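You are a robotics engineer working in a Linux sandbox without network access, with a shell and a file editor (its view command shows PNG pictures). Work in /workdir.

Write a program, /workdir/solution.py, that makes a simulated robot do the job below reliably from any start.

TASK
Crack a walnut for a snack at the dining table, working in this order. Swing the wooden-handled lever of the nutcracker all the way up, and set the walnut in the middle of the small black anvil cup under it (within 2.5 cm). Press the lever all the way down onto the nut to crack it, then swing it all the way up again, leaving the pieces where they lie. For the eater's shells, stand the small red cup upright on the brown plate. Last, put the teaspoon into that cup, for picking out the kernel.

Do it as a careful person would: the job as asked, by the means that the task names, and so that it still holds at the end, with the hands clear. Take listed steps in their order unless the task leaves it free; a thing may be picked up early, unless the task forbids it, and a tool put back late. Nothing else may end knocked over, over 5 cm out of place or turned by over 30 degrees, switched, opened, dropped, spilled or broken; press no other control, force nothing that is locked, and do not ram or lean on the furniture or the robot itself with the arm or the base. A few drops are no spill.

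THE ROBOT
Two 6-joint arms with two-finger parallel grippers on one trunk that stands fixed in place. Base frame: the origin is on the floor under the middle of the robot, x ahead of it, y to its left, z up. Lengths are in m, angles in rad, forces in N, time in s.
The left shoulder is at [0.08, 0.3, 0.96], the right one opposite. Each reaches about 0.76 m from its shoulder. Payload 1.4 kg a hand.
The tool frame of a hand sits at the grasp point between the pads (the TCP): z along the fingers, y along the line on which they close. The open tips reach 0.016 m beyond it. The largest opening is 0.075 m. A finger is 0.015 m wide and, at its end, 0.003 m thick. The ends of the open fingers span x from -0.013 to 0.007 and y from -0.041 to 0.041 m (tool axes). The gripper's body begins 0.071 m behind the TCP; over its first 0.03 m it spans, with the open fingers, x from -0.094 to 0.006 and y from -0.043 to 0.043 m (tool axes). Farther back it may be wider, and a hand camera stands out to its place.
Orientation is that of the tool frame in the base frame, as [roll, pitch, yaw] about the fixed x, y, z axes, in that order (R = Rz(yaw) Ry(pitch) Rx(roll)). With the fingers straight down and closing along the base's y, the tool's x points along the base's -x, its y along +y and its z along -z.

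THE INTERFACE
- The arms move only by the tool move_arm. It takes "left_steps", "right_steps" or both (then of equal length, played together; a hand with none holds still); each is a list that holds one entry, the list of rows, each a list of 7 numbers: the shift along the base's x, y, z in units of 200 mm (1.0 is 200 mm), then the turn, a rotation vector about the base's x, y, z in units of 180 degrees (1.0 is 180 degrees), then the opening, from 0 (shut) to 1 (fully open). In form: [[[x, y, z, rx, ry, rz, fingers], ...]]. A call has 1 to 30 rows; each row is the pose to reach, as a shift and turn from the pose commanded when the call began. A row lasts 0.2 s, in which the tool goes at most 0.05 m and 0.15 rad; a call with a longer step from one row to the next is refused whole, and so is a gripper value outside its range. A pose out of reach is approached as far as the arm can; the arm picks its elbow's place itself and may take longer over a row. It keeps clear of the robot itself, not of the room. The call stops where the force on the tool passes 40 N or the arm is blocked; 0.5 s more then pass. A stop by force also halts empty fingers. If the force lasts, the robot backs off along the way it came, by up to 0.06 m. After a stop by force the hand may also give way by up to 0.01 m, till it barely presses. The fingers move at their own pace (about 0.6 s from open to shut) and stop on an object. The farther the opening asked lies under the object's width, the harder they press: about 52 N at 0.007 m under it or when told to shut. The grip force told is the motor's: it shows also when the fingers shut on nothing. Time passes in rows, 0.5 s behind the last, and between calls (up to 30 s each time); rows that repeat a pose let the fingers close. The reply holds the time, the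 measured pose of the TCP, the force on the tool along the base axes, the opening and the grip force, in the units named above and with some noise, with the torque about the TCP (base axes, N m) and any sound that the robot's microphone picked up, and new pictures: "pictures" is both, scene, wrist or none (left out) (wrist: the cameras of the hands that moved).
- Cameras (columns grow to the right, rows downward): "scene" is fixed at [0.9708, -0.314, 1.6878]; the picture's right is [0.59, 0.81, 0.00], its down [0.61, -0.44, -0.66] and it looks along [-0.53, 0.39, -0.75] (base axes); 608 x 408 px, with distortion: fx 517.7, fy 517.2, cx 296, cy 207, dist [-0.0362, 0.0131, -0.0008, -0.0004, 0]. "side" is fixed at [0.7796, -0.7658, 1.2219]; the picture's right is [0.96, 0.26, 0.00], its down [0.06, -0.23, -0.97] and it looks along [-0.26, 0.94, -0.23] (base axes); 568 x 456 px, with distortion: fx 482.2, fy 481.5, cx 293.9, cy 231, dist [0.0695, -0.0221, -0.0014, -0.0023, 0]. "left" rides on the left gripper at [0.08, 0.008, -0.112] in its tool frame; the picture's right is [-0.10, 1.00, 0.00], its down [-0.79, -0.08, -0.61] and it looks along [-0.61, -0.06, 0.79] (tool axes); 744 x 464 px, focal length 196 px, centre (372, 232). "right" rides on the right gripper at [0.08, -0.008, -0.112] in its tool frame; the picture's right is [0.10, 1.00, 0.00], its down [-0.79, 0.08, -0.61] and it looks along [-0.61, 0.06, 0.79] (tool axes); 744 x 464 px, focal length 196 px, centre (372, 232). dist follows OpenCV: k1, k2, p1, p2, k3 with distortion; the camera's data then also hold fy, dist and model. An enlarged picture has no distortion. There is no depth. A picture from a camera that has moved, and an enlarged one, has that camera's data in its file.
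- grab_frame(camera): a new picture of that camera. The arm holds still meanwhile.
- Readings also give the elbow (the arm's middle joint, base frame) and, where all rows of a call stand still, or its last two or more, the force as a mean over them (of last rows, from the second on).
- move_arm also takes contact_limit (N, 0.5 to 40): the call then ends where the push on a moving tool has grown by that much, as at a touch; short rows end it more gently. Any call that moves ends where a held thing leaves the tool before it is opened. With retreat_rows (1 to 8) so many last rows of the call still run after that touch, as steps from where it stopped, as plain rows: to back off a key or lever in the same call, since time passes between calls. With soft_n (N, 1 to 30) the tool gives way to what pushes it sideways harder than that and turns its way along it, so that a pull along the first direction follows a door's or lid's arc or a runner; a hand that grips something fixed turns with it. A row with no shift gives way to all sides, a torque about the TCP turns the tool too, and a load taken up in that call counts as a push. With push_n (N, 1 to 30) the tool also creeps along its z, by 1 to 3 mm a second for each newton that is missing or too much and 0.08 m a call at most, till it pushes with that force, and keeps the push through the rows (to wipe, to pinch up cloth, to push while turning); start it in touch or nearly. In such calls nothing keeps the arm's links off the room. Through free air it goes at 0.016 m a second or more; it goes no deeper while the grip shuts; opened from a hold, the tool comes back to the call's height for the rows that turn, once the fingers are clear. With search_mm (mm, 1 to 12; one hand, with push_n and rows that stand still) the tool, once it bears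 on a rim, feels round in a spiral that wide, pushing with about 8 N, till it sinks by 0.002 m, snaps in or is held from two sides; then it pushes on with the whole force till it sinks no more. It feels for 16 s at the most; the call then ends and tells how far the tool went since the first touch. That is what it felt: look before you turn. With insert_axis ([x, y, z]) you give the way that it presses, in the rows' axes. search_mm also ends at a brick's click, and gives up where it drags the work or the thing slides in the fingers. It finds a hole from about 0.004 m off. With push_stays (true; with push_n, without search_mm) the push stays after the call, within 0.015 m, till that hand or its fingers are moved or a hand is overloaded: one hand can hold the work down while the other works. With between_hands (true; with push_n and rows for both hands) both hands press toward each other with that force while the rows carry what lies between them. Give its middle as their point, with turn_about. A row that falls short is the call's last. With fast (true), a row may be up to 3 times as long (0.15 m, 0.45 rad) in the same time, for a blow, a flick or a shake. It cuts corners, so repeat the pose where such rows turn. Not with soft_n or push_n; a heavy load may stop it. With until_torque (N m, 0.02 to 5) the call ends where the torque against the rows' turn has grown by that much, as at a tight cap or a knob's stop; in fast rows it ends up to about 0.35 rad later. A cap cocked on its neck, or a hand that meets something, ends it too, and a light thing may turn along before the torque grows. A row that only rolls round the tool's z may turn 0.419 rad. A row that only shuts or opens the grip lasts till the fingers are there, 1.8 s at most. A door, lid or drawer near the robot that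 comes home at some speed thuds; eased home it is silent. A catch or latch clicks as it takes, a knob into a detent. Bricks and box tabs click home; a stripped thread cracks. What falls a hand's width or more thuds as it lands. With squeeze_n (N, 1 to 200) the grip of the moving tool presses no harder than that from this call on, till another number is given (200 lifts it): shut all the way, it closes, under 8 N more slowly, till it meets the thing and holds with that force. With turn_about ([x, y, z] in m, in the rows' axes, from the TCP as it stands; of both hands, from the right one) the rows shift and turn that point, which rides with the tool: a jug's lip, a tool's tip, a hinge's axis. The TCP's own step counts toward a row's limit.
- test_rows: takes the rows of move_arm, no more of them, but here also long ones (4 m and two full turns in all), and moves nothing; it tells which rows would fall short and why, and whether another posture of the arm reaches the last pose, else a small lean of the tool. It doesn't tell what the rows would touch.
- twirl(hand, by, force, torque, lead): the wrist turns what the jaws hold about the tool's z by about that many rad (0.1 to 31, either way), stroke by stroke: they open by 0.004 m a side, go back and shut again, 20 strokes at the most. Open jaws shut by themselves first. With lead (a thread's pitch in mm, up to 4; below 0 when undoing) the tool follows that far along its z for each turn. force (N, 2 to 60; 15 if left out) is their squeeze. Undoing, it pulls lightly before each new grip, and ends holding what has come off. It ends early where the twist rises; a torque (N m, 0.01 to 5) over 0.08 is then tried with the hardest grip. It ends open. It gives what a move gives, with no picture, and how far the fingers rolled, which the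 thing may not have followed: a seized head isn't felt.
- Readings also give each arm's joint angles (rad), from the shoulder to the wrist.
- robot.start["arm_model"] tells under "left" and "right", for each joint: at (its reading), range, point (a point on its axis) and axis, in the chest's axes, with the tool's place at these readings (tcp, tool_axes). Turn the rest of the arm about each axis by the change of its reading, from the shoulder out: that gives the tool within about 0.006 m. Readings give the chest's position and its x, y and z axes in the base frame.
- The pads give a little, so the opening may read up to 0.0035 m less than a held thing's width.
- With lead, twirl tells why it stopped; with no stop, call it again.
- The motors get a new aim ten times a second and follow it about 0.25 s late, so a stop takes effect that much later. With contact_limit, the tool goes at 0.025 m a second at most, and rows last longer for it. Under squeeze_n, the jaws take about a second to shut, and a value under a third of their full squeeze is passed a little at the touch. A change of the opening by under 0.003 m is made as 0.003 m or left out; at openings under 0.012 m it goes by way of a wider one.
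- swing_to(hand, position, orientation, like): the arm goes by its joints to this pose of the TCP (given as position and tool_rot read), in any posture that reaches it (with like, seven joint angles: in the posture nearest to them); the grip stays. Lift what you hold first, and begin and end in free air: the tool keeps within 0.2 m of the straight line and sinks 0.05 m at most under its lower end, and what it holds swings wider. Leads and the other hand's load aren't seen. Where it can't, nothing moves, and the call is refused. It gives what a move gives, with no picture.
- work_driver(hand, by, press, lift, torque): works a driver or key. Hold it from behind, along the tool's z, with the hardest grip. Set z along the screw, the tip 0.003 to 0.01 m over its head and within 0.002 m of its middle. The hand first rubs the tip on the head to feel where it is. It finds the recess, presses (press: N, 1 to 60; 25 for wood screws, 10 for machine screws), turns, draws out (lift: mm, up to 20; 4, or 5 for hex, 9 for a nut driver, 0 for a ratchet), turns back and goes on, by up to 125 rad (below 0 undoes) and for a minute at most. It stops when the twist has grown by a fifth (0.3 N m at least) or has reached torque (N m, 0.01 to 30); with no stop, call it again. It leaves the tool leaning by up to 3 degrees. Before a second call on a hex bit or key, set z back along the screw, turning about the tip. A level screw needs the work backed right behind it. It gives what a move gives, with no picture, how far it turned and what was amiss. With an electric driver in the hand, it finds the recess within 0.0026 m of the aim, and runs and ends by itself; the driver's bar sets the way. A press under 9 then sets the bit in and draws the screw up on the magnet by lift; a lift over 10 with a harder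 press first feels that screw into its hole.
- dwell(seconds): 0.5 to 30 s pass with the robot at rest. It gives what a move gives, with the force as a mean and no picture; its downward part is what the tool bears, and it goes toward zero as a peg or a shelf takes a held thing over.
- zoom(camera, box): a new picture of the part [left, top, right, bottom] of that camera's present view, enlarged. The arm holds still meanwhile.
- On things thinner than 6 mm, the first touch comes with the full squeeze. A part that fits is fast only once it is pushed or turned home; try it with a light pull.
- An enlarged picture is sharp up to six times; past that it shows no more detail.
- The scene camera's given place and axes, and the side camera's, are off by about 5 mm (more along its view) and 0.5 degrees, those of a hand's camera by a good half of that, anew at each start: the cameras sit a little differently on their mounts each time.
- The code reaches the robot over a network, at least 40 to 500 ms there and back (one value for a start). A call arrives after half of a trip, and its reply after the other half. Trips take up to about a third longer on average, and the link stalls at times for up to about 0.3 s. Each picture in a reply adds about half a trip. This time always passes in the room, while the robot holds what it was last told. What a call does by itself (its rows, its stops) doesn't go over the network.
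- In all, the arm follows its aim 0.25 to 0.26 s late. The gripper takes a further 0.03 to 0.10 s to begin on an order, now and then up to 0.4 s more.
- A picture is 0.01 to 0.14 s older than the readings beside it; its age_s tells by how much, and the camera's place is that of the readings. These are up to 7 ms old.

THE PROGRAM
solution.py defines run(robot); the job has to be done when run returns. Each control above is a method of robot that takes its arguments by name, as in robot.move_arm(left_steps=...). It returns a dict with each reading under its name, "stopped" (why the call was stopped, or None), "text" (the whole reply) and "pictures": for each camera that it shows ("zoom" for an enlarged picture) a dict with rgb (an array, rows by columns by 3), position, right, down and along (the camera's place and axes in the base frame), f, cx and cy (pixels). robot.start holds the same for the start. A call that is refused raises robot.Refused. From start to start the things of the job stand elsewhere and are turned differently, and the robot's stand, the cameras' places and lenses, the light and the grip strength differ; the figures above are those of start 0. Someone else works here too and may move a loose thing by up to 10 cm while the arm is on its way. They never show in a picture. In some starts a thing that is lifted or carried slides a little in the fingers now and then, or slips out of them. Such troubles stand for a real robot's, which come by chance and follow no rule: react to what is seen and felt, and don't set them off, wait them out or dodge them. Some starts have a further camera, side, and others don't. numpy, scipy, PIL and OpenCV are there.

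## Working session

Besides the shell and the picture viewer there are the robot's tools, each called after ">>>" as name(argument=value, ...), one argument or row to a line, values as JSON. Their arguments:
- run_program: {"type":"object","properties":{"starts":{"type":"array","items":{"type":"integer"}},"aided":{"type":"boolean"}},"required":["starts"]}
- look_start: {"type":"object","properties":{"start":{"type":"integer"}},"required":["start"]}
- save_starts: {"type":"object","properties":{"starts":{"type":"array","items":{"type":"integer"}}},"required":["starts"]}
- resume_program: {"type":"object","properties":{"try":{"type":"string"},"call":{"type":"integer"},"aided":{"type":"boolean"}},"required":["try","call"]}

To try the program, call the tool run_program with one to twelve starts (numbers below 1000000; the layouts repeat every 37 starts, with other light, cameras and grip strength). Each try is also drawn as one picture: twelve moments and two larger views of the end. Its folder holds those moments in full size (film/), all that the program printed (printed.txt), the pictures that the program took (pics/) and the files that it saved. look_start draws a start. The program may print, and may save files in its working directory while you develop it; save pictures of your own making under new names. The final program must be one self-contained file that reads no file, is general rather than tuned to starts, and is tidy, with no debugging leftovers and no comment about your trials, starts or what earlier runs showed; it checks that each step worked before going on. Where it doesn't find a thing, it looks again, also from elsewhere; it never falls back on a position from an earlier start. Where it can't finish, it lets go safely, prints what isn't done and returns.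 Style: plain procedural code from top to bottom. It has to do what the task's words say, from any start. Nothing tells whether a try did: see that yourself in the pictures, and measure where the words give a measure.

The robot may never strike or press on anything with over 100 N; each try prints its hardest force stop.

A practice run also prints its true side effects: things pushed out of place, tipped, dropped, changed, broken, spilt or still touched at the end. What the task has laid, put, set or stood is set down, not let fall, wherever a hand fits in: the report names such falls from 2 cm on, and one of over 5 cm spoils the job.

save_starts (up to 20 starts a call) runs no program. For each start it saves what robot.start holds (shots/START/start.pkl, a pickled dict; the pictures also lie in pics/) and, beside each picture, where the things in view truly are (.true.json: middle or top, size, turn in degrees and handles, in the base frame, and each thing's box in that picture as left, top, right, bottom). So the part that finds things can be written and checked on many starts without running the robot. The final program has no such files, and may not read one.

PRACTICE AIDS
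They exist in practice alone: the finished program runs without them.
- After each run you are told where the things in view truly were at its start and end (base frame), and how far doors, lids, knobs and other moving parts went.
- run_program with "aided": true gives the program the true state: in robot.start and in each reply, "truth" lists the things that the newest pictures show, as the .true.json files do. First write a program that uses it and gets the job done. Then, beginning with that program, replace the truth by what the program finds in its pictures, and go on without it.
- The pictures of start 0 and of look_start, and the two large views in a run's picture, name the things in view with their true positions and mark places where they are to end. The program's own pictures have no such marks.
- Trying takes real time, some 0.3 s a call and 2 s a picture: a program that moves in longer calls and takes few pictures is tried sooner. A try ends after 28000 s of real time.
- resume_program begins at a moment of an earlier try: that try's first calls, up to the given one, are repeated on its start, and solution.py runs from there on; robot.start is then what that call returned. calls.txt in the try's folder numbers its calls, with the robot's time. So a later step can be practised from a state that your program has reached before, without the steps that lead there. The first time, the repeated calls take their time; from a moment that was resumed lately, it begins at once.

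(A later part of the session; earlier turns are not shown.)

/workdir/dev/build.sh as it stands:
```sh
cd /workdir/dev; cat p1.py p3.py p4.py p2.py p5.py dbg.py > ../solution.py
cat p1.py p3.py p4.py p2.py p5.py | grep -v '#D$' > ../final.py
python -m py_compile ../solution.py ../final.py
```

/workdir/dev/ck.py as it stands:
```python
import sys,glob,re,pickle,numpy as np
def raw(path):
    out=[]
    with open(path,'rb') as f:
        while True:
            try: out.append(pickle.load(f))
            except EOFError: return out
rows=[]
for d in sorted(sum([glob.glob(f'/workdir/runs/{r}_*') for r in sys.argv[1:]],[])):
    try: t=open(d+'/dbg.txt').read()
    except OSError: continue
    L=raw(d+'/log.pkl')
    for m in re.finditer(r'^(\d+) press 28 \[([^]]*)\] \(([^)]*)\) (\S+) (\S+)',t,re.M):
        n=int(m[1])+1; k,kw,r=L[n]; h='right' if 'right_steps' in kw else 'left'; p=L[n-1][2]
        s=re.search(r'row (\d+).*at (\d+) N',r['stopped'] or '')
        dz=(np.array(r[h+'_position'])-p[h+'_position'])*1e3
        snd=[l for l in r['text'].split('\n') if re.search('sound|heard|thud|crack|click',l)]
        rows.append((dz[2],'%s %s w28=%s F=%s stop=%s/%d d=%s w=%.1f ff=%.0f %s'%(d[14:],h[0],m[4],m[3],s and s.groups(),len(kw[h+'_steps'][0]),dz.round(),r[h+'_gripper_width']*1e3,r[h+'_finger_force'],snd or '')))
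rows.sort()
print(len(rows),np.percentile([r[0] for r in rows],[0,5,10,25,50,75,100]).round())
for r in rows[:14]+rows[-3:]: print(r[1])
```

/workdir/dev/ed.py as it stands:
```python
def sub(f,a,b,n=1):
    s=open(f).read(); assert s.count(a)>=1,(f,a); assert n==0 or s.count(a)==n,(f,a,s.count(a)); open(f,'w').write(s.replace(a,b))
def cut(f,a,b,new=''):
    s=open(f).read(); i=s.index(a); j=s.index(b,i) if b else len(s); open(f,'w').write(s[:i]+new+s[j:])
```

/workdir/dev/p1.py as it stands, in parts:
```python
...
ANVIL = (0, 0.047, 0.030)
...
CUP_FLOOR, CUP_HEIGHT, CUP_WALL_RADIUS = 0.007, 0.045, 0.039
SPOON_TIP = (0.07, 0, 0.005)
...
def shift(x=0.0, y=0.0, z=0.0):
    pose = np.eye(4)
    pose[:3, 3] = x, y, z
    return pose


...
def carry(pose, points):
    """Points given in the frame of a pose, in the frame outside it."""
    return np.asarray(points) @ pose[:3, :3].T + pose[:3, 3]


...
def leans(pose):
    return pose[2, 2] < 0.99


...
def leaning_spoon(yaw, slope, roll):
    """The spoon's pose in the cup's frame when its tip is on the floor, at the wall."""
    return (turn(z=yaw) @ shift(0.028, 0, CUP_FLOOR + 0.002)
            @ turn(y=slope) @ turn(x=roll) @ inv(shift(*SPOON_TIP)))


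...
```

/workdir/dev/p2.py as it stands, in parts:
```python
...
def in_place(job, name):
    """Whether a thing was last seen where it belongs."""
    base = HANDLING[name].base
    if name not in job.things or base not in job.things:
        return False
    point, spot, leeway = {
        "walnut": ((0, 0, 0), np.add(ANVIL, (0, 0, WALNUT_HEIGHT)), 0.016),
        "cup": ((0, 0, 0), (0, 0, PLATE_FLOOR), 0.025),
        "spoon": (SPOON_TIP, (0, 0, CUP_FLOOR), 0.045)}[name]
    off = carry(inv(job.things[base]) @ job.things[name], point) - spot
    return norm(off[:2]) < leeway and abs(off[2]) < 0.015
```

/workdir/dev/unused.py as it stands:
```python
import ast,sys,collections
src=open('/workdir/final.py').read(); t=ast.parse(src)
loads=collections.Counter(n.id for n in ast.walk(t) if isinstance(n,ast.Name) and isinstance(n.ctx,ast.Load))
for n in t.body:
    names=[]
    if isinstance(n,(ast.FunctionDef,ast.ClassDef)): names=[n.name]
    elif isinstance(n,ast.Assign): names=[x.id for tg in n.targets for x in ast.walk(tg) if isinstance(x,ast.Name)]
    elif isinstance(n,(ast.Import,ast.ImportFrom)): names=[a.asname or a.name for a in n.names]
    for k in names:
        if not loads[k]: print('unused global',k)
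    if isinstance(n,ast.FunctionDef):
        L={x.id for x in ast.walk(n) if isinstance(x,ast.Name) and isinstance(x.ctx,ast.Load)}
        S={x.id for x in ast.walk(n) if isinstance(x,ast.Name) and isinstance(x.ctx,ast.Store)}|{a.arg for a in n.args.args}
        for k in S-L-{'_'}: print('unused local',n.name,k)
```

>>> run_program(
  starts=[125,81,44,87,159,86,53,75,162,163,164,165],
  aided=true,
)

```text
start 125: the program ran to its end; ended at 442 s after 222 calls; force stops 1, the hardest at 43 N; side effects: none; picture: runs/035_start125/film.png
truly, at the start (base frame, m): nutcracker lever middle [0.55, -0.09, 0.803], turned to 10.0 degrees (shut -75.0, open 10.0); walnut middle [0.391, -0.131, 0.775], turned 85.0 degrees; nutcracker anvil top [0.55, 0.032, 0.79], turned 90.0 degrees; custard cup middle [0.402, 0.237, 0.783], turned -170.0 degrees; nut dish middle [0.649, 0.276, 0.772], turned -91.0 degrees; teaspoon middle [0.406, 0.038, 0.762], turned 82.0 degrees; beeswax candle middle [0.65, 0.42, 0.797], turned 90.0 degrees; lever nutcracker middle [0.55, -0.015, 0.799], turned 0.0 degrees; beeswax candle middle [0.72, 0.48, 0.797], turned 90.0 degrees
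truly, at the end (base frame, m): nutcracker lever middle [0.555, 0.033, 1.001], turned to -75.0 degrees (shut -75.0, open 10.0); walnut middle [-20.298, 42.196, -99.985], turned 86.0 degrees; nutcracker anvil top [0.555, 0.03, 0.79], turned 94.0 degrees; custard cup middle [0.651, 0.275, 0.788], turned 170.0 degrees; nut dish middle [0.649, 0.276, 0.772], turned -91.0 degrees; teaspoon middle [0.681, 0.275, 0.804], turned 179.0 degrees
truly, parts that move: nutcracker lever turns from -75 (shut) to 10 (open) degrees: 10 at the start, -75 to 10 on the way, -75 at the end
Setback: the cup is not where it was seen before
The job is done.

start 81: the program ran to its end; ended at 402 s after 211 calls; force stops 1, the hardest at 46 N; side effects: none; picture: runs/035_start81/film.png
truly, at the start (base frame, m): nutcracker lever middle [0.5, 0.16, 0.803], turned to 10.0 degrees (shut -75.0, open 10.0); walnut middle [0.322, 0.191, 0.775], turned -19.0 degrees; nutcracker anvil top [0.5, 0.282, 0.79], turned 90.0 degrees; custard cup middle [0.369, 0.49, 0.783], turned 139.0 degrees; nut dish middle [0.604, 0.507, 0.772], turned -93.0 degrees; teaspoon middle [0.358, 0.344, 0.762], turned 52.0 degrees; lever nutcracker middle [0.5, 0.235, 0.799], turned 0.0 degrees; beeswax candle middle [0.6, 0.67, 0.797], turned 90.0 degrees
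truly, at the end (base frame, m): nutcracker lever middle [0.501, 0.285, 1.001], turned to -75.0 degrees (shut -75.0, open 10.0); walnut middle [-20.349, 42.446, -99.985], turned 83.0 degrees; nutcracker anvil top [0.501, 0.282, 0.79], turned 91.0 degrees; custard cup middle [0.602, 0.505, 0.788], turned 134.0 degrees; nut dish middle [0.604, 0.507, 0.772], turned -93.0 degrees; teaspoon middle [0.624, 0.486, 0.804], turned 137.0 degrees; lever nutcracker middle [0.502, 0.235, 0.799], turned 1.0 degrees
truly, parts that move: nutcracker lever turns from -75 (shut) to 10 (open) degrees: 10 at the start, -75 to 10 on the way, -75 at the end
The job is done.

start 44: the program ran to its end; ended at 365 s after 197 calls; force stops 1, the hardest at 44 N; side effects: none; picture: runs/035_start44/film.png
truly, at the start (base frame, m): nutcracker lever middle [0.5, 0.16, 0.803], turned to 10.0 degrees (shut -75.0, open 10.0); walnut middle [0.322, 0.191, 0.775], turned -19.0 degrees; nutcracker anvil top [0.5, 0.282, 0.79], turned 90.0 degrees; custard cup middle [0.369, 0.49, 0.783], turned 139.0 degrees; nut dish middle [0.604, 0.507, 0.772], turned -93.0 degrees; teaspoon middle [0.358, 0.344, 0.762], turned 52.0 degrees; lever nutcracker middle [0.5, 0.235, 0.799], turned 0.0 degrees; beeswax candle middle [0.6, 0.67, 0.797], turned 90.0 degrees
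truly, at the end (base frame, m): nutcracker lever middle [0.5, 0.285, 1.001], turned to -75.0 degrees (shut -75.0, open 10.0); walnut middle [-20.348, 42.446, -99.985], turned 91.0 degrees; nutcracker anvil top [0.5, 0.282, 0.79], turned 90.0 degrees; custard cup middle [0.607, 0.504, 0.788], turned 153.0 degrees; nut dish middle [0.604, 0.507, 0.772], turned -93.0 degrees; teaspoon middle [0.617, 0.473, 0.805], turned 103.0 degrees; lever nutcracker middle [0.5, 0.235, 0.799], turned 0.0 degrees
truly, parts that move: nutcracker lever turns from -75 (shut) to 10 (open) degrees: 10 at the start, -75 to 10 on the way, -75 at the end
The job is done.

start 87: the program ran to its end; ended at 448 s after 206 calls; force stops 1, the hardest at 46 N; side effects: none; picture: runs/035_start87/film.png
truly, at the start (base frame, m): nutcracker lever middle [0.55, -0.14, 0.803], turned to 10.0 degrees (shut -75.0, open 10.0); walnut middle [0.441, -0.097, 0.775], turned -90.0 degrees; nutcracker anvil top [0.55, -0.018, 0.79], turned 90.0 degrees; custard cup middle [0.412, 0.327, 0.783], turned 103.0 degrees; nut dish middle [0.653, 0.192, 0.772], turned -80.0 degrees; teaspoon middle [0.419, 0.106, 0.762], turned 68.0 degrees; beeswax candle middle [0.65, 0.37, 0.797], turned 90.0 degrees; lever nutcracker middle [0.55, -0.065, 0.799], turned 0.0 degrees; beeswax candle middle [0.72, 0.43, 0.797], turned 90.0 degrees
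truly, at the end (base frame, m): nutcracker lever middle [0.554, -0.017, 1.001], turned to -75.0 degrees (shut -75.0, open 10.0); walnut middle [-20.301, 42.145, -99.985], turned -78.0 degrees; nutcracker anvil top [0.554, -0.02, 0.79], turned 93.0 degrees; custard cup middle [0.654, 0.192, 0.788], turned 55.0 degrees; nut dish middle [0.653, 0.192, 0.772], turned -80.0 degrees; teaspoon middle [0.683, 0.185, 0.805], turned 162.0 degrees
truly, parts that move: nutcracker lever turns from -75 (shut) to 10 (open) degrees: 10 at the start, -75 to 10 on the way, -75 at the end
The job is done.

start 159: the program ran to its end; ended at 494 s after 217 calls; force stops 1, the hardest at 44 N; side effects: none; picture: runs/035_start159/film.png
truly, at the start (base frame, m): nutcracker lever middle [0.6, -0.14, 0.803], turned to 10.0 degrees (shut -75.0, open 10.0); walnut middle [0.461, -0.028, 0.775], turned 8.0 degrees; nutcracker anvil top [0.6, -0.018, 0.79], turned 90.0 degrees; custard cup middle [0.462, 0.303, 0.783], turned -149.0 degrees; nut dish middle [0.659, 0.222, 0.772], turned -89.0 degrees; teaspoon middle [0.463, 0.162, 0.762], turned -54.0 degrees; beeswax candle middle [0.7, 0.37, 0.797], turned 90.0 degrees; lever nutcracker middle [0.6, -0.065, 0.799], turned 0.0 degrees; beeswax candle middle [0.77, 0.43, 0.797], turned 90.0 degrees
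truly, at the end (base frame, m): nutcracker lever middle [0.602, -0.016, 1.001], turned to -75.0 degrees (shut -75.0, open 10.0); walnut middle [-20.251, 42.146, -99.985], turned 53.0 degrees; nutcracker anvil top [0.602, -0.019, 0.79], turned 91.0 degrees; custard cup middle [0.65, 0.227, 0.788], turned -170.0 degrees; nut dish middle [0.659, 0.222, 0.772], turned -89.0 degrees; teaspoon middle [0.662, 0.258, 0.806], turned -84.0 degrees
truly, parts that move: nutcracker lever turns from -75 (shut) to 10 (open) degrees: 10 at the start, -75 to 10 on the way, -75 at the end
Setback: no hand can take the spoon to its place
The job is done.

start 86: the program ran to its end; ended at 419 s after 245 calls; force stops 1, the hardest at 42 N; side effects: none; picture: runs/035_start86/film.png
truly, at the start (base frame, m): nutcracker lever middle [0.6, -0.14, 0.803], turned to 10.0 degrees (shut -75.0, open 10.0); walnut middle [0.488, -0.112, 0.775], turned 39.0 degrees; nutcracker anvil top [0.6, -0.018, 0.79], turned 90.0 degrees; custard cup middle [0.473, 0.238, 0.783], turned -167.0 degrees; nut dish middle [0.681, 0.202, 0.772], turned 13.0 degrees; teaspoon middle [0.466, 0.052, 0.762], turned 136.0 degrees; beeswax candle middle [0.7, 0.37, 0.797], turned 90.0 degrees; lever nutcracker middle [0.6, -0.065, 0.799], turned 0.0 degrees; beeswax candle middle [0.77, 0.43, 0.797], turned 90.0 degrees
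truly, at the end (base frame, m): nutcracker lever middle [0.608, -0.02, 1.001], turned to -75.0 degrees (shut -75.0, open 10.0); walnut middle [-20.248, 42.146, -99.985], turned 85.0 degrees; nutcracker anvil top [0.609, -0.022, 0.79], turned 96.0 degrees; custard cup middle [0.684, 0.199, 0.788], turned -156.0 degrees; nut dish middle [0.681, 0.202, 0.772], turned 13.0 degrees; teaspoon middle [0.712, 0.203, 0.804], turned 180.0 degrees
truly, parts that move: nutcracker lever turns from -75 (shut) to 10 (open) degrees: 10 at the start, -75 to 10 on the way, -75 at the end
Setback: the spoon is not where it was seen before
The job is done.

start 53: the program ran to its end; ended at 415 s after 224 calls; force stops 1, the hardest at 44 N; side effects: none; picture: runs/035_start53/film.png
truly, at the start (base frame, m): nutcracker lever middle [0.6, -0.14, 0.803], turned to 10.0 degrees (shut -75.0, open 10.0); walnut middle [0.446, -0.093, 0.775], turned -92.0 degrees; nutcracker anvil top [0.6, -0.018, 0.79], turned 90.0 degrees; custard cup middle [0.478, 0.297, 0.783], turned -178.0 degrees; nut dish middle [0.679, 0.208, 0.772], turned -102.0 degrees; teaspoon middle [0.443, 0.029, 0.762], turned 57.0 degrees; beeswax candle middle [0.7, 0.37, 0.797], turned 90.0 degrees; lever nutcracker middle [0.6, -0.065, 0.799], turned 0.0 degrees; beeswax candle middle [0.77, 0.43, 0.797], turned 90.0 degrees
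truly, at the end (base frame, m): nutcracker lever middle [0.606, -0.017, 1.001], turned to -75.0 degrees (shut -75.0, open 10.0); walnut middle [-20.253, 42.145, -99.985], turned -80.0 degrees; nutcracker anvil top [0.606, -0.02, 0.79], turned 94.0 degrees; custard cup middle [0.68, 0.208, 0.788], turned 170.0 degrees; nut dish middle [0.679, 0.208, 0.772], turned -102.0 degrees; teaspoon middle [0.708, 0.212, 0.804], turned -180.0 degrees
truly, parts that move: nutcracker lever turns from -75 (shut) to 10 (open) degrees: 10 at the start, -75 to 10 on the way, -75 at the end
The job is done.

start 75: the program ran to its end; ended at 511 s after 233 calls; force stops 1, the hardest at 42 N; side effects: none; picture: runs/035_start75/film.png
truly, at the start (base frame, m): nutcracker lever middle [0.6, -0.14, 0.803], turned to 10.0 degrees (shut -75.0, open 10.0); walnut middle [0.504, -0.076, 0.775], turned 144.0 degrees; nutcracker anvil top [0.6, -0.018, 0.79], turned 90.0 degrees; custard cup middle [0.496, 0.214, 0.783], turned 119.0 degrees; nut dish middle [0.707, 0.219, 0.772], turned -83.0 degrees; teaspoon middle [0.454, 0.028, 0.762], turned -127.0 degrees; beeswax candle middle [0.7, 0.37, 0.797], turned 90.0 degrees; lever nutcracker middle [0.6, -0.065, 0.799], turned 0.0 degrees; beeswax candle middle [0.77, 0.43, 0.797], turned 90.0 degrees
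truly, at the end (base frame, m): nutcracker lever middle [0.612, -0.022, 1.001], turned to -75.0 degrees (shut -75.0, open 10.0); walnut middle [-20.254, 42.147, -99.985], turned -121.0 degrees; nutcracker anvil top [0.612, -0.024, 0.79], turned 99.0 degrees; custard cup middle [0.686, 0.221, 0.788], turned 95.0 degrees; nut dish middle [0.707, 0.219, 0.772], turned -83.0 degrees; teaspoon middle [0.714, 0.227, 0.803], turned -179.0 degrees; wooden spoon middle [-0.135, 0.7, 0.918], turned 90.0 degrees
truly, parts that move: nutcracker lever turns from -75 (shut) to 10 (open) degrees: 10 at the start, -75 to 10 on the way, -75 at the end
The job is done.

start 162: the program ran to its end; ended at 486 s after 218 calls; force stops 1, the hardest at 42 N; side effects: none; picture: runs/035_start162/film.png
truly, at the start (base frame, m): nutcracker lever middle [0.55, -0.09, 0.803], turned to 10.0 degrees (shut -75.0, open 10.0); walnut middle [0.391, -0.131, 0.775], turned 85.0 degrees; nutcracker anvil top [0.55, 0.032, 0.79], turned 90.0 degrees; custard cup middle [0.402, 0.237, 0.783], turned -170.0 degrees; nut dish middle [0.649, 0.276, 0.772], turned -91.0 degrees; teaspoon middle [0.406, 0.038, 0.762], turned 82.0 degrees; beeswax candle middle [0.65, 0.42, 0.797], turned 90.0 degrees; lever nutcracker middle [0.55, -0.015, 0.799], turned 0.0 degrees; beeswax candle middle [0.72, 0.48, 0.797], turned 90.0 degrees
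truly, at the end (base frame, m): nutcracker lever middle [0.555, 0.033, 1.001], turned to -75.0 degrees (shut -75.0, open 10.0); walnut middle [-20.298, 42.196, -99.985], turned 93.0 degrees; nutcracker anvil top [0.555, 0.03, 0.79], turned 94.0 degrees; custard cup middle [0.651, 0.276, 0.788], turned 154.0 degrees; nut dish middle [0.649, 0.276, 0.772], turned -91.0 degrees; teaspoon middle [0.681, 0.276, 0.805], turned 179.0 degrees
truly, parts that move: nutcracker lever turns from -75 (shut) to 10 (open) degrees: 10 at the start, -75 to 10 on the way, -75 at the end
The job is done.

start 163: the program ran to its end; ended at 420 s after 213 calls; force stops 1, the hardest at 45 N; side effects: none; picture: runs/035_start163/film.png
truly, at the start (base frame, m): nutcracker lever middle [0.6, -0.14, 0.803], turned to 10.0 degrees (shut -75.0, open 10.0); walnut middle [0.491, -0.025, 0.775], turned -159.0 degrees; nutcracker anvil top [0.6, -0.018, 0.79], turned 90.0 degrees; custard cup middle [0.474, 0.223, 0.783], turned -18.0 degrees; nut dish middle [0.694, 0.21, 0.772], turned 177.0 degrees; teaspoon middle [0.45, 0.124, 0.762], turned 9.0 degrees; beeswax candle middle [0.7, 0.37, 0.797], turned 90.0 degrees; lever nutcracker middle [0.6, -0.065, 0.799], turned 0.0 degrees; beeswax candle middle [0.77, 0.43, 0.797], turned 90.0 degrees
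truly, at the end (base frame, m): nutcracker lever middle [0.601, -0.016, 1.001], turned to -75.0 degrees (shut -75.0, open 10.0); walnut middle [-20.254, 42.148, -99.985], turned -139.0 degrees; nutcracker anvil top [0.601, -0.019, 0.79], turned 91.0 degrees; custard cup middle [0.679, 0.209, 0.788], turned -30.0 degrees; nut dish middle [0.694, 0.21, 0.772], turned 177.0 degrees; teaspoon middle [0.662, 0.184, 0.805], turned 55.0 degrees
truly, parts that move: nutcracker lever turns from -75 (shut) to 10 (open) degrees: 10 at the start, -75 to 10 on the way, -75 at the end
The job is done.

start 164: the program ran to its end; ended at 456 s after 240 calls; force stops 1, the hardest at 46 N; side effects: none; picture: runs/035_start164/film.png
truly, at the start (base frame, m): nutcracker lever middle [0.6, -0.14, 0.803], turned to 10.0 degrees (shut -75.0, open 10.0); walnut middle [0.446, -0.093, 0.775], turned -92.0 degrees; nutcracker anvil top [0.6, -0.018, 0.79], turned 90.0 degrees; custard cup middle [0.478, 0.297, 0.783], turned -178.0 degrees; nut dish middle [0.679, 0.208, 0.772], turned -102.0 degrees; teaspoon middle [0.443, 0.029, 0.762], turned 57.0 degrees; beeswax candle middle [0.7, 0.37, 0.797], turned 90.0 degrees; lever nutcracker middle [0.6, -0.065, 0.799], turned 0.0 degrees; beeswax candle middle [0.77, 0.43, 0.797], turned 90.0 degrees
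truly, at the end (base frame, m): nutcracker lever middle [0.607, -0.017, 1.001], turned to -75.0 degrees (shut -75.0, open 10.0); walnut middle [-20.254, 42.151, -99.985], turned -78.0 degrees; nutcracker anvil top [0.607, -0.02, 0.79], turned 95.0 degrees; custard cup middle [0.683, 0.208, 0.788], turned 156.0 degrees; nut dish middle [0.679, 0.208, 0.772], turned -102.0 degrees; teaspoon middle [0.711, 0.21, 0.804], turned -178.0 degrees; wooden spoon middle [-0.135, 0.7, 0.918], turned 90.0 degrees
truly, parts that move: nutcracker lever turns from -75 (shut) to 10 (open) degrees: 10 at the start, -75 to 10 on the way, -75 at the end
Setback: the spoon slipped out
The job is done.

start 165: the program ran to its end; ended at 479 s after 257 calls; force stops 1, the hardest at 43 N; side effects: none; picture: runs/035_start165/film.png
truly, at the start (base frame, m): nutcracker lever middle [0.6, -0.14, 0.803], turned to 10.0 degrees (shut -75.0, open 10.0); walnut middle [0.498, -0.127, 0.775], turned 46.0 degrees; nutcracker anvil top [0.6, -0.018, 0.79], turned 90.0 degrees; custard cup middle [0.468, 0.29, 0.783], turned -18.0 degrees; nut dish middle [0.7, 0.186, 0.772], turned -98.0 degrees; teaspoon middle [0.461, 0.035, 0.762], turned 66.0 degrees; beeswax candle middle [0.7, 0.37, 0.797], turned 90.0 degrees; lever nutcracker middle [0.6, -0.065, 0.799], turned 0.0 degrees; beeswax candle middle [0.77, 0.43, 0.797], turned 90.0 degrees
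truly, at the end (base frame, m): nutcracker lever middle [0.607, -0.018, 1.001], turned to -75.0 degrees (shut -75.0, open 10.0); walnut middle [-20.251, 42.146, -99.985], turned 52.0 degrees; nutcracker anvil top [0.607, -0.021, 0.79], turned 95.0 degrees; custard cup middle [0.686, 0.187, 0.788], turned -39.0 degrees; nut dish middle [0.7, 0.186, 0.772], turned -98.0 degrees; teaspoon middle [0.714, 0.18, 0.804], turned 165.0 degrees
truly, parts that move: nutcracker lever turns from -75 (shut) to 10 (open) degrees: 10 at the start, -75 to 10 on the way, -75 at the end
Setback: the cup is not where it was seen before
Setback: the spoon slipped out
The job is done.
```

```bash
cd /workdir/dev && python ck.py 035 | head -13; cd ..; awk '/===== place the cup/{c++} c>=1' runs/035_start75/dbg.txt | grep -E "REL cup|TRUE cup|risk|=====|TOUCH" | cut -c1-150; grep -B3 -A14 "SETBACK" runs/035_start159/dbg.txt | grep -E "grip|stopover|SETB|look" | cut -c1-150; grep -h -B3 "SETBACK the spoon slipped" runs/03[45]_*/dbg.txt | cut -c1-110; grep -c "sight \(left\|right\)" runs/035_*/dbg.txt | grep -v ':0'
```

```text
12 [10. 10. 11. 11. 13. 13. 17.]
035_start81 l w28=12.8 F=-0.45,0.19,25.8 stop=('5', '46')/7 d=[ 6. -2. 10.] w=11.9 ff=1 
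035_start164 r w28=12.4 F=1.98,0,24.8 stop=('5', '46')/8 d=[ 4.  2. 10.] w=12.4 ff=4 
035_start165 r w28=12.7 F=0.42,0.2,24 stop=('6', '43')/8 d=[ 4.  2. 11.] w=12.7 ff=3 
035_start87 r w28=12.2 F=-0.03,0.48,24.5 stop=('5', '46')/7 d=[ 6.  3. 11.] w=12.3 ff=4 
035_start44 l w28=12.9 F=-0.93,0.8,25.8 stop=('4', '44')/7 d=[ 7. -2. 12.] w=12.6 ff=1 
035_start162 r w28=11.1 F=3.48,0.3,25.7 stop=('5', '42')/7 d=[ 6.  3. 12.] w=10.8 ff=0 
035_start53 r w28=12.4 F=0.95,0.53,24.4 stop=('6', '44')/8 d=[ 5.  2. 13.] w=12.0 ff=2 
035_start159 r w28=12.9 F=0.17,-0.31,24.9 stop=('5', '44')/7 d=[ 8.  2. 13.] w=12.7 ff=2 
035_start125 r w28=12.4 F=0.27,0.23,24.8 stop=('5', '43')/7 d=[ 6.  3. 13.] w=12.4 ff=3 
035_start163 r w28=12.5 F=0.47,-0.17,24.5 stop=('5', '45')/8 d=[ 7.  3. 14.] w=12.5 ff=2 
035_start75 r w28=13.1 F=2.77,-0.02,24.7 stop=('5', '42')/8 d=[ 6.  3. 15.] w=12.9 ff=2 
035_start86 r w28=12.8 F=0.46,-0.17,24.4 stop=('5', '42')/8 d=[ 7.  2. 17.] w=12.5 ff=2 
159 ===== place the cup
165    TRUE cup [496.0 214.0 783.0] 119 0
169    TRUE cup [494.0 217.0 783.0] 124 1
177    REL cup est [-4.9 -2.4 57.8] 2.21 -2.52 true [-3.0 -2.0 56.0] 3 111
177   risk 0.0181 [0.0 0.0 -15.0] [-6.8 42.4 -21.5 -27.7] [-0.2 0.5 0.4 0.1 0.3 -0.9]
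179    REL cup est [-20.4 1.8 39.2] 2.37 -15.1 true [-18.0 1.0 37.0] 3 99
179   risk 0.0177 [0.0 0.0 -15.0] [-6.7 42.8 -20.9 -26.7] [-1.3 2.0 0.3 -0.2 0.1 1.2]
186    REL cup est [-14.5 0.7 29.9] 0.448 -15 true [-11.0 1.0 29.0] 3 98
187    TRUE cup [696.0 219.0 788.0] 98 0
194    TRUE cup [696.0 219.0 788.0] 98 0
194 ===== place the spoon
215   risk 0.079 [0.0 33.0 -165.0] [-8.8 51.7 7.0 5.4] [-5.2 1.2 -1.8 0.3 4.4 0.3]
217   risk 0.000826 [0.0 33.0 -165.0] [-8.8 52.4 7.0 5.4] [-0.1 -0.5 0.6 -0.0 -0.8 -0.1]
233    TRUE cup [686.0 221.0 788.0] 95 0
212 grip spoon None inf None
212 SETBACK no hand can take the spoon to its place
190   place 0.0607
190 travel left [445.3 203.0 799.0] way ([445.3 203.0 849.0],[631.6 343.2 877.3],[631.6 343.2 877.3]) -1.69
191 STOP stopped in row 9 (left hand): the held thing left the tool; the commanded pose is now the measured on
192 SETBACK the spoon slipped out
--
187   took [-0.5 1.5 -0.0 0.3 0.2 0.4]
187    TRUE spoon [441.0 30.0 762.0] 57 2
188 STOP stopped in row 5 (left hand): the held thing left the tool; the commanded pose is now the measured on
189 SETBACK the spoon slipped out
--
200   place 0.0605
200 travel left [466.4 44.1 790.1] way ([406.4 44.1 802.1],[595.0 182.6 874.6],[715.0 182.6 874.6]) -2.82
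201 STOP stopped in row 7 (left hand): the held thing left the tool; the commanded pose is now the measured on
202 SETBACK the spoon slipped out
runs/035_start75/dbg.txt:2
```

```bash
cd /workdir; awk '$1+0>=215 || /^~2[12]/' runs/035_start75/dbg.txt | grep -v "sight\|TRUE [lnpw]\|gauge" | cut -c1-150 | head -26; echo; awk '/===== place the spoon/{c++} c>=1' runs/035_start159/dbg.txt | grep -E "grip |stopover|SETB|look|TRUE spoon|=====" | cut -c1-150 | head -12;  grep -n -B12 "SETBACK" runs/035_start159/dbg.txt | cut -c1-150 | head -14; tail -12 runs/035_start159/dbg.txt | cut -c1-130
```

```text
215 look left [-4.9 -9.4 7.7] [-1.1 -3.8 -0.5] pla:(0.864,176) cup:(0.875,121) loa:(0.757,77)
215   regrip [-3.9 -0.9 -0.0 0.4 -4.4 -0.0]
215    REL spoon est [43.5 -2.4 119.5] 38.1 -179 true [43.0 0.0 116.0] 35 -179
215   risk 0.079 [0.0 33.0 -165.0] [-8.8 51.7 7.0 5.4] [-5.2 1.2 -1.8 0.3 4.4 0.3]
215 travel left [720.0 213.5 881.4] way ([725.3 216.2 865.8]) 0
217 look left [5.6 -11.9 0.1] [-0.8 -3.2 0.4] pla:(0.98,169) cup:(0.863,108) loa:(0.775,80)
217   regrip [0.6 0.2 0.6 -0.1 0.8 -0.0]
217    REL spoon est [62.3 -3.9 100.1] 32.5 -180 true [61.0 -3.0 98.0] 30 180
217   risk 0.000826 [0.0 33.0 -165.0] [-8.8 52.4 7.0 5.4] [-0.1 -0.5 0.6 -0.0 -0.8 -0.1]
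~218   settle [-3.0 2.8 5.9] [0.1 -0.2 -0.0] (16.2,-2.4,-2.6)
~219   settle [1.3 -0.2 3.4] [-0.1 -0.4 0.2] (5.8,-0.9,-1.6)
~220   settle [0.9 -0.5 2.4] [-0.0 -0.3 0.2] (4.9,-1.1,-2)
220   settled [0.9 -0.5 2.4] (4.9,-1.1,-2)
~221   settle [-3.1 1.4 -7.4] [0.1 0.7 0.3] (-6.8,1.7,1.3)
~222   settle [-3.2 0.3 -4.7] [0.2 0.7 0.3] (0.3,-1,0.8)
~223   settle [1.4 0.1 3.5] [0.2 -0.1 0.0] (0.7,0,0.7)
~224   settle [1.3 0.0 1.5] [-0.0 -0.4 -0.1] (-2.1,0.2,0.8)
~225   settle [0.7 -0.7 1.1] [-0.0 -0.3 -0.2] (-8.7,0,0.5)
225   settled [0.7 -0.7 1.1] (-8.7,0,0.5)
225    REL spoon est [31.1 0.8 50.2] 32.7 -180 true [28.0 4.0 58.0] 31 180
226 fingers 0.0213 21.2 0
226    TRUE spoon [714.0 227.0 803.0] -179 31
227 travel left [679.6 215.9 858.9] way ([200.0 400.0 970.0]) 0.769
233    TRUE cup [686.0 221.0 788.0] 95 0
233    TRUE spoon [714.0 227.0 803.0] -179 31
233 END 505 1.25e+03 173

175 ===== place the spoon
175 grip spoon left 0.447 [-16.8 16.1 -12.1 -36.0]
177 look left [-6.6 12.8 -4.7] [1.2 2.2 1.1] nut:(0.792,376) lev:(0.497,12) pla:(0.844,247) cup:(0.797,157) spo:(0.897,150)
177 grip spoon left 0.447 [-16.8 16.1 -12.1 -36.0]
179 look left [-7.0 13.9 -5.1] [1.1 2.1 0.8] nut:(0.658,89) pla:(0.953,216) cup:(0.742,179) spo:(0.941,148)
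181    TRUE spoon [463.0 162.0 762.0] -54 2
186    TRUE spoon [464.0 163.0 762.0] -55 2
188 look left [-7.7 13.7 -4.9] [1.3 2.3 0.7] nut:(0.632,63) pla:(0.937,190) cup:(0.736,179) loa:(0.937,75)
188   regrip [-1.6 -0.3 -1.5 0.2 -2.0 0.0]
190 look left [-5.1 12.2 -5.2] [0.9 1.9 0.4] nut:(0.665,66) pla:(0.946,277) cup:(0.785,180) loa:(0.931,75)
190   regrip [-0.5 -0.0 -0.1 -0.0 0.0 -0.0]
192 look left [-4.3 11.2 -5.9] [-0.1 1.6 0.6] nut:(0,1) pla:(0.973,243) cup:(0.87,146) loa:(0.86,79)
334-210 sight scene (plate,0.979,311,314) [657.8 226.6 760.1] -7.56e-11 
335-210 gauge -0.104
336-211 sight scene (cup,0.831,177,180,24,37.6,41.8) [649.9 231.9 766.0] -30 
337-212 sight scene (spoon,0.835,127,165) [648.3 266.8 791.3] -83.9 
338-212    TRUE lever -75
339-212    TRUE nutcracker [603.0 -66.0 799.0] 1 0
340-212    TRUE plate [659.0 222.0 772.0] -89 0
341-212    TRUE cup [650.0 227.0 788.0] -170 0
342-212    TRUE walnut [-20251.0 42146.0 -99985.0] 53 16
343-212    TRUE spoon [662.0 258.0 806.0] -84 34
344-212 ===== place the spoon
345-212 grip spoon None inf None
346:212 SETBACK no hand can take the spoon to its place
214 sight scene (lever,0.845,303,383) [595.6 32.8 834.0] -75 
215 sight scene (plate,0.988,310,314) [657.6 226.5 759.9] -7.71e-11 
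215 gauge 0.0864
216 sight scene (cup,0.815,180,180,23.3,37.2,41.7) [650.0 231.9 766.0] -30 
217 sight scene (spoon,0.892,133,164) [649.5 264.9 791.6] -76.3 
217    TRUE lever -75
217    TRUE nutcracker [603.0 -66.0 799.0] 1 0
217    TRUE plate [659.0 222.0 772.0] -89 0
217    TRUE cup [650.0 227.0 788.0] -170 0
217    TRUE walnut [-20251.0 42146.0 -99985.0] 53 16
217    TRUE spoon [662.0 258.0 806.0] -84 34
217 END 478 1.15e+03 136
```

```bash
cd /workdir/dev && cat > e4.py <<'EOF'
from ed import *
sub('p1.py','shift(0.028, 0, CUP_FLOOR + 0.002)','shift(0.026, 0, CUP_FLOOR + 0.002)')
sub('p1.py','when its tip is on the floor, at the wall.','when its tip is on the floor, near the wall.')
cut('p2.py','    point, spot, leeway = {','','''    point, spot, leeway = {"walnut": ((0, 0, 0), ANVIL, 0.016),
                           "cup": ((0, 0, 0), (0, 0, 0), 0.027),
                           "spoon": (SPOON_TIP, (0, 0, 0), 0.05)}[name]
    off = carry(inv(job.things[base]) @ job.things[name], point) - spot
    return norm(off[:2]) < leeway and (name != "spoon" or leans(job.things[name]))


''')
EOF
tail -8 p2.py; python e4.py && sh build.sh && python unused.py && grep -n -A16 "^def in_place" ../final.py
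```

```text
    if name not in job.things or base not in job.things:
        return False
    point, spot, leeway = {
        "walnut": ((0, 0, 0), np.add(ANVIL, (0, 0, WALNUT_HEIGHT)), 0.016),
        "cup": ((0, 0, 0), (0, 0, PLATE_FLOOR), 0.025),
        "spoon": (SPOON_TIP, (0, 0, CUP_FLOOR), 0.045)}[name]
    off = carry(inv(job.things[base]) @ job.things[name], point) - spot
    return norm(off[:2]) < leeway and abs(off[2]) < 0.015
1037:def in_place(job, name):
1038-    """Whether a thing was last seen where it belongs."""
1039-    base = HANDLING[name].base
1040-    if name not in job.things or base not in job.things:
1041-        return False
1042-    point, spot, leeway = {"walnut": ((0, 0, 0), ANVIL, 0.016),
1043-                           "cup": ((0, 0, 0), (0, 0, 0), 0.027),
1044-                           "spoon": (SPOON_TIP, (0, 0, 0), 0.05)}[name]
1045-    off = carry(inv(job.things[base]) @ job.things[name], point) - spot
1046-    return norm(off[:2]) < leeway and (name != "spoon" or leans(job.things[name]))
1047-
1048-
1049-
1050-
1051-# ------------------------------------------------------------------ the steps
1052-
1053-def take(job, name):
```

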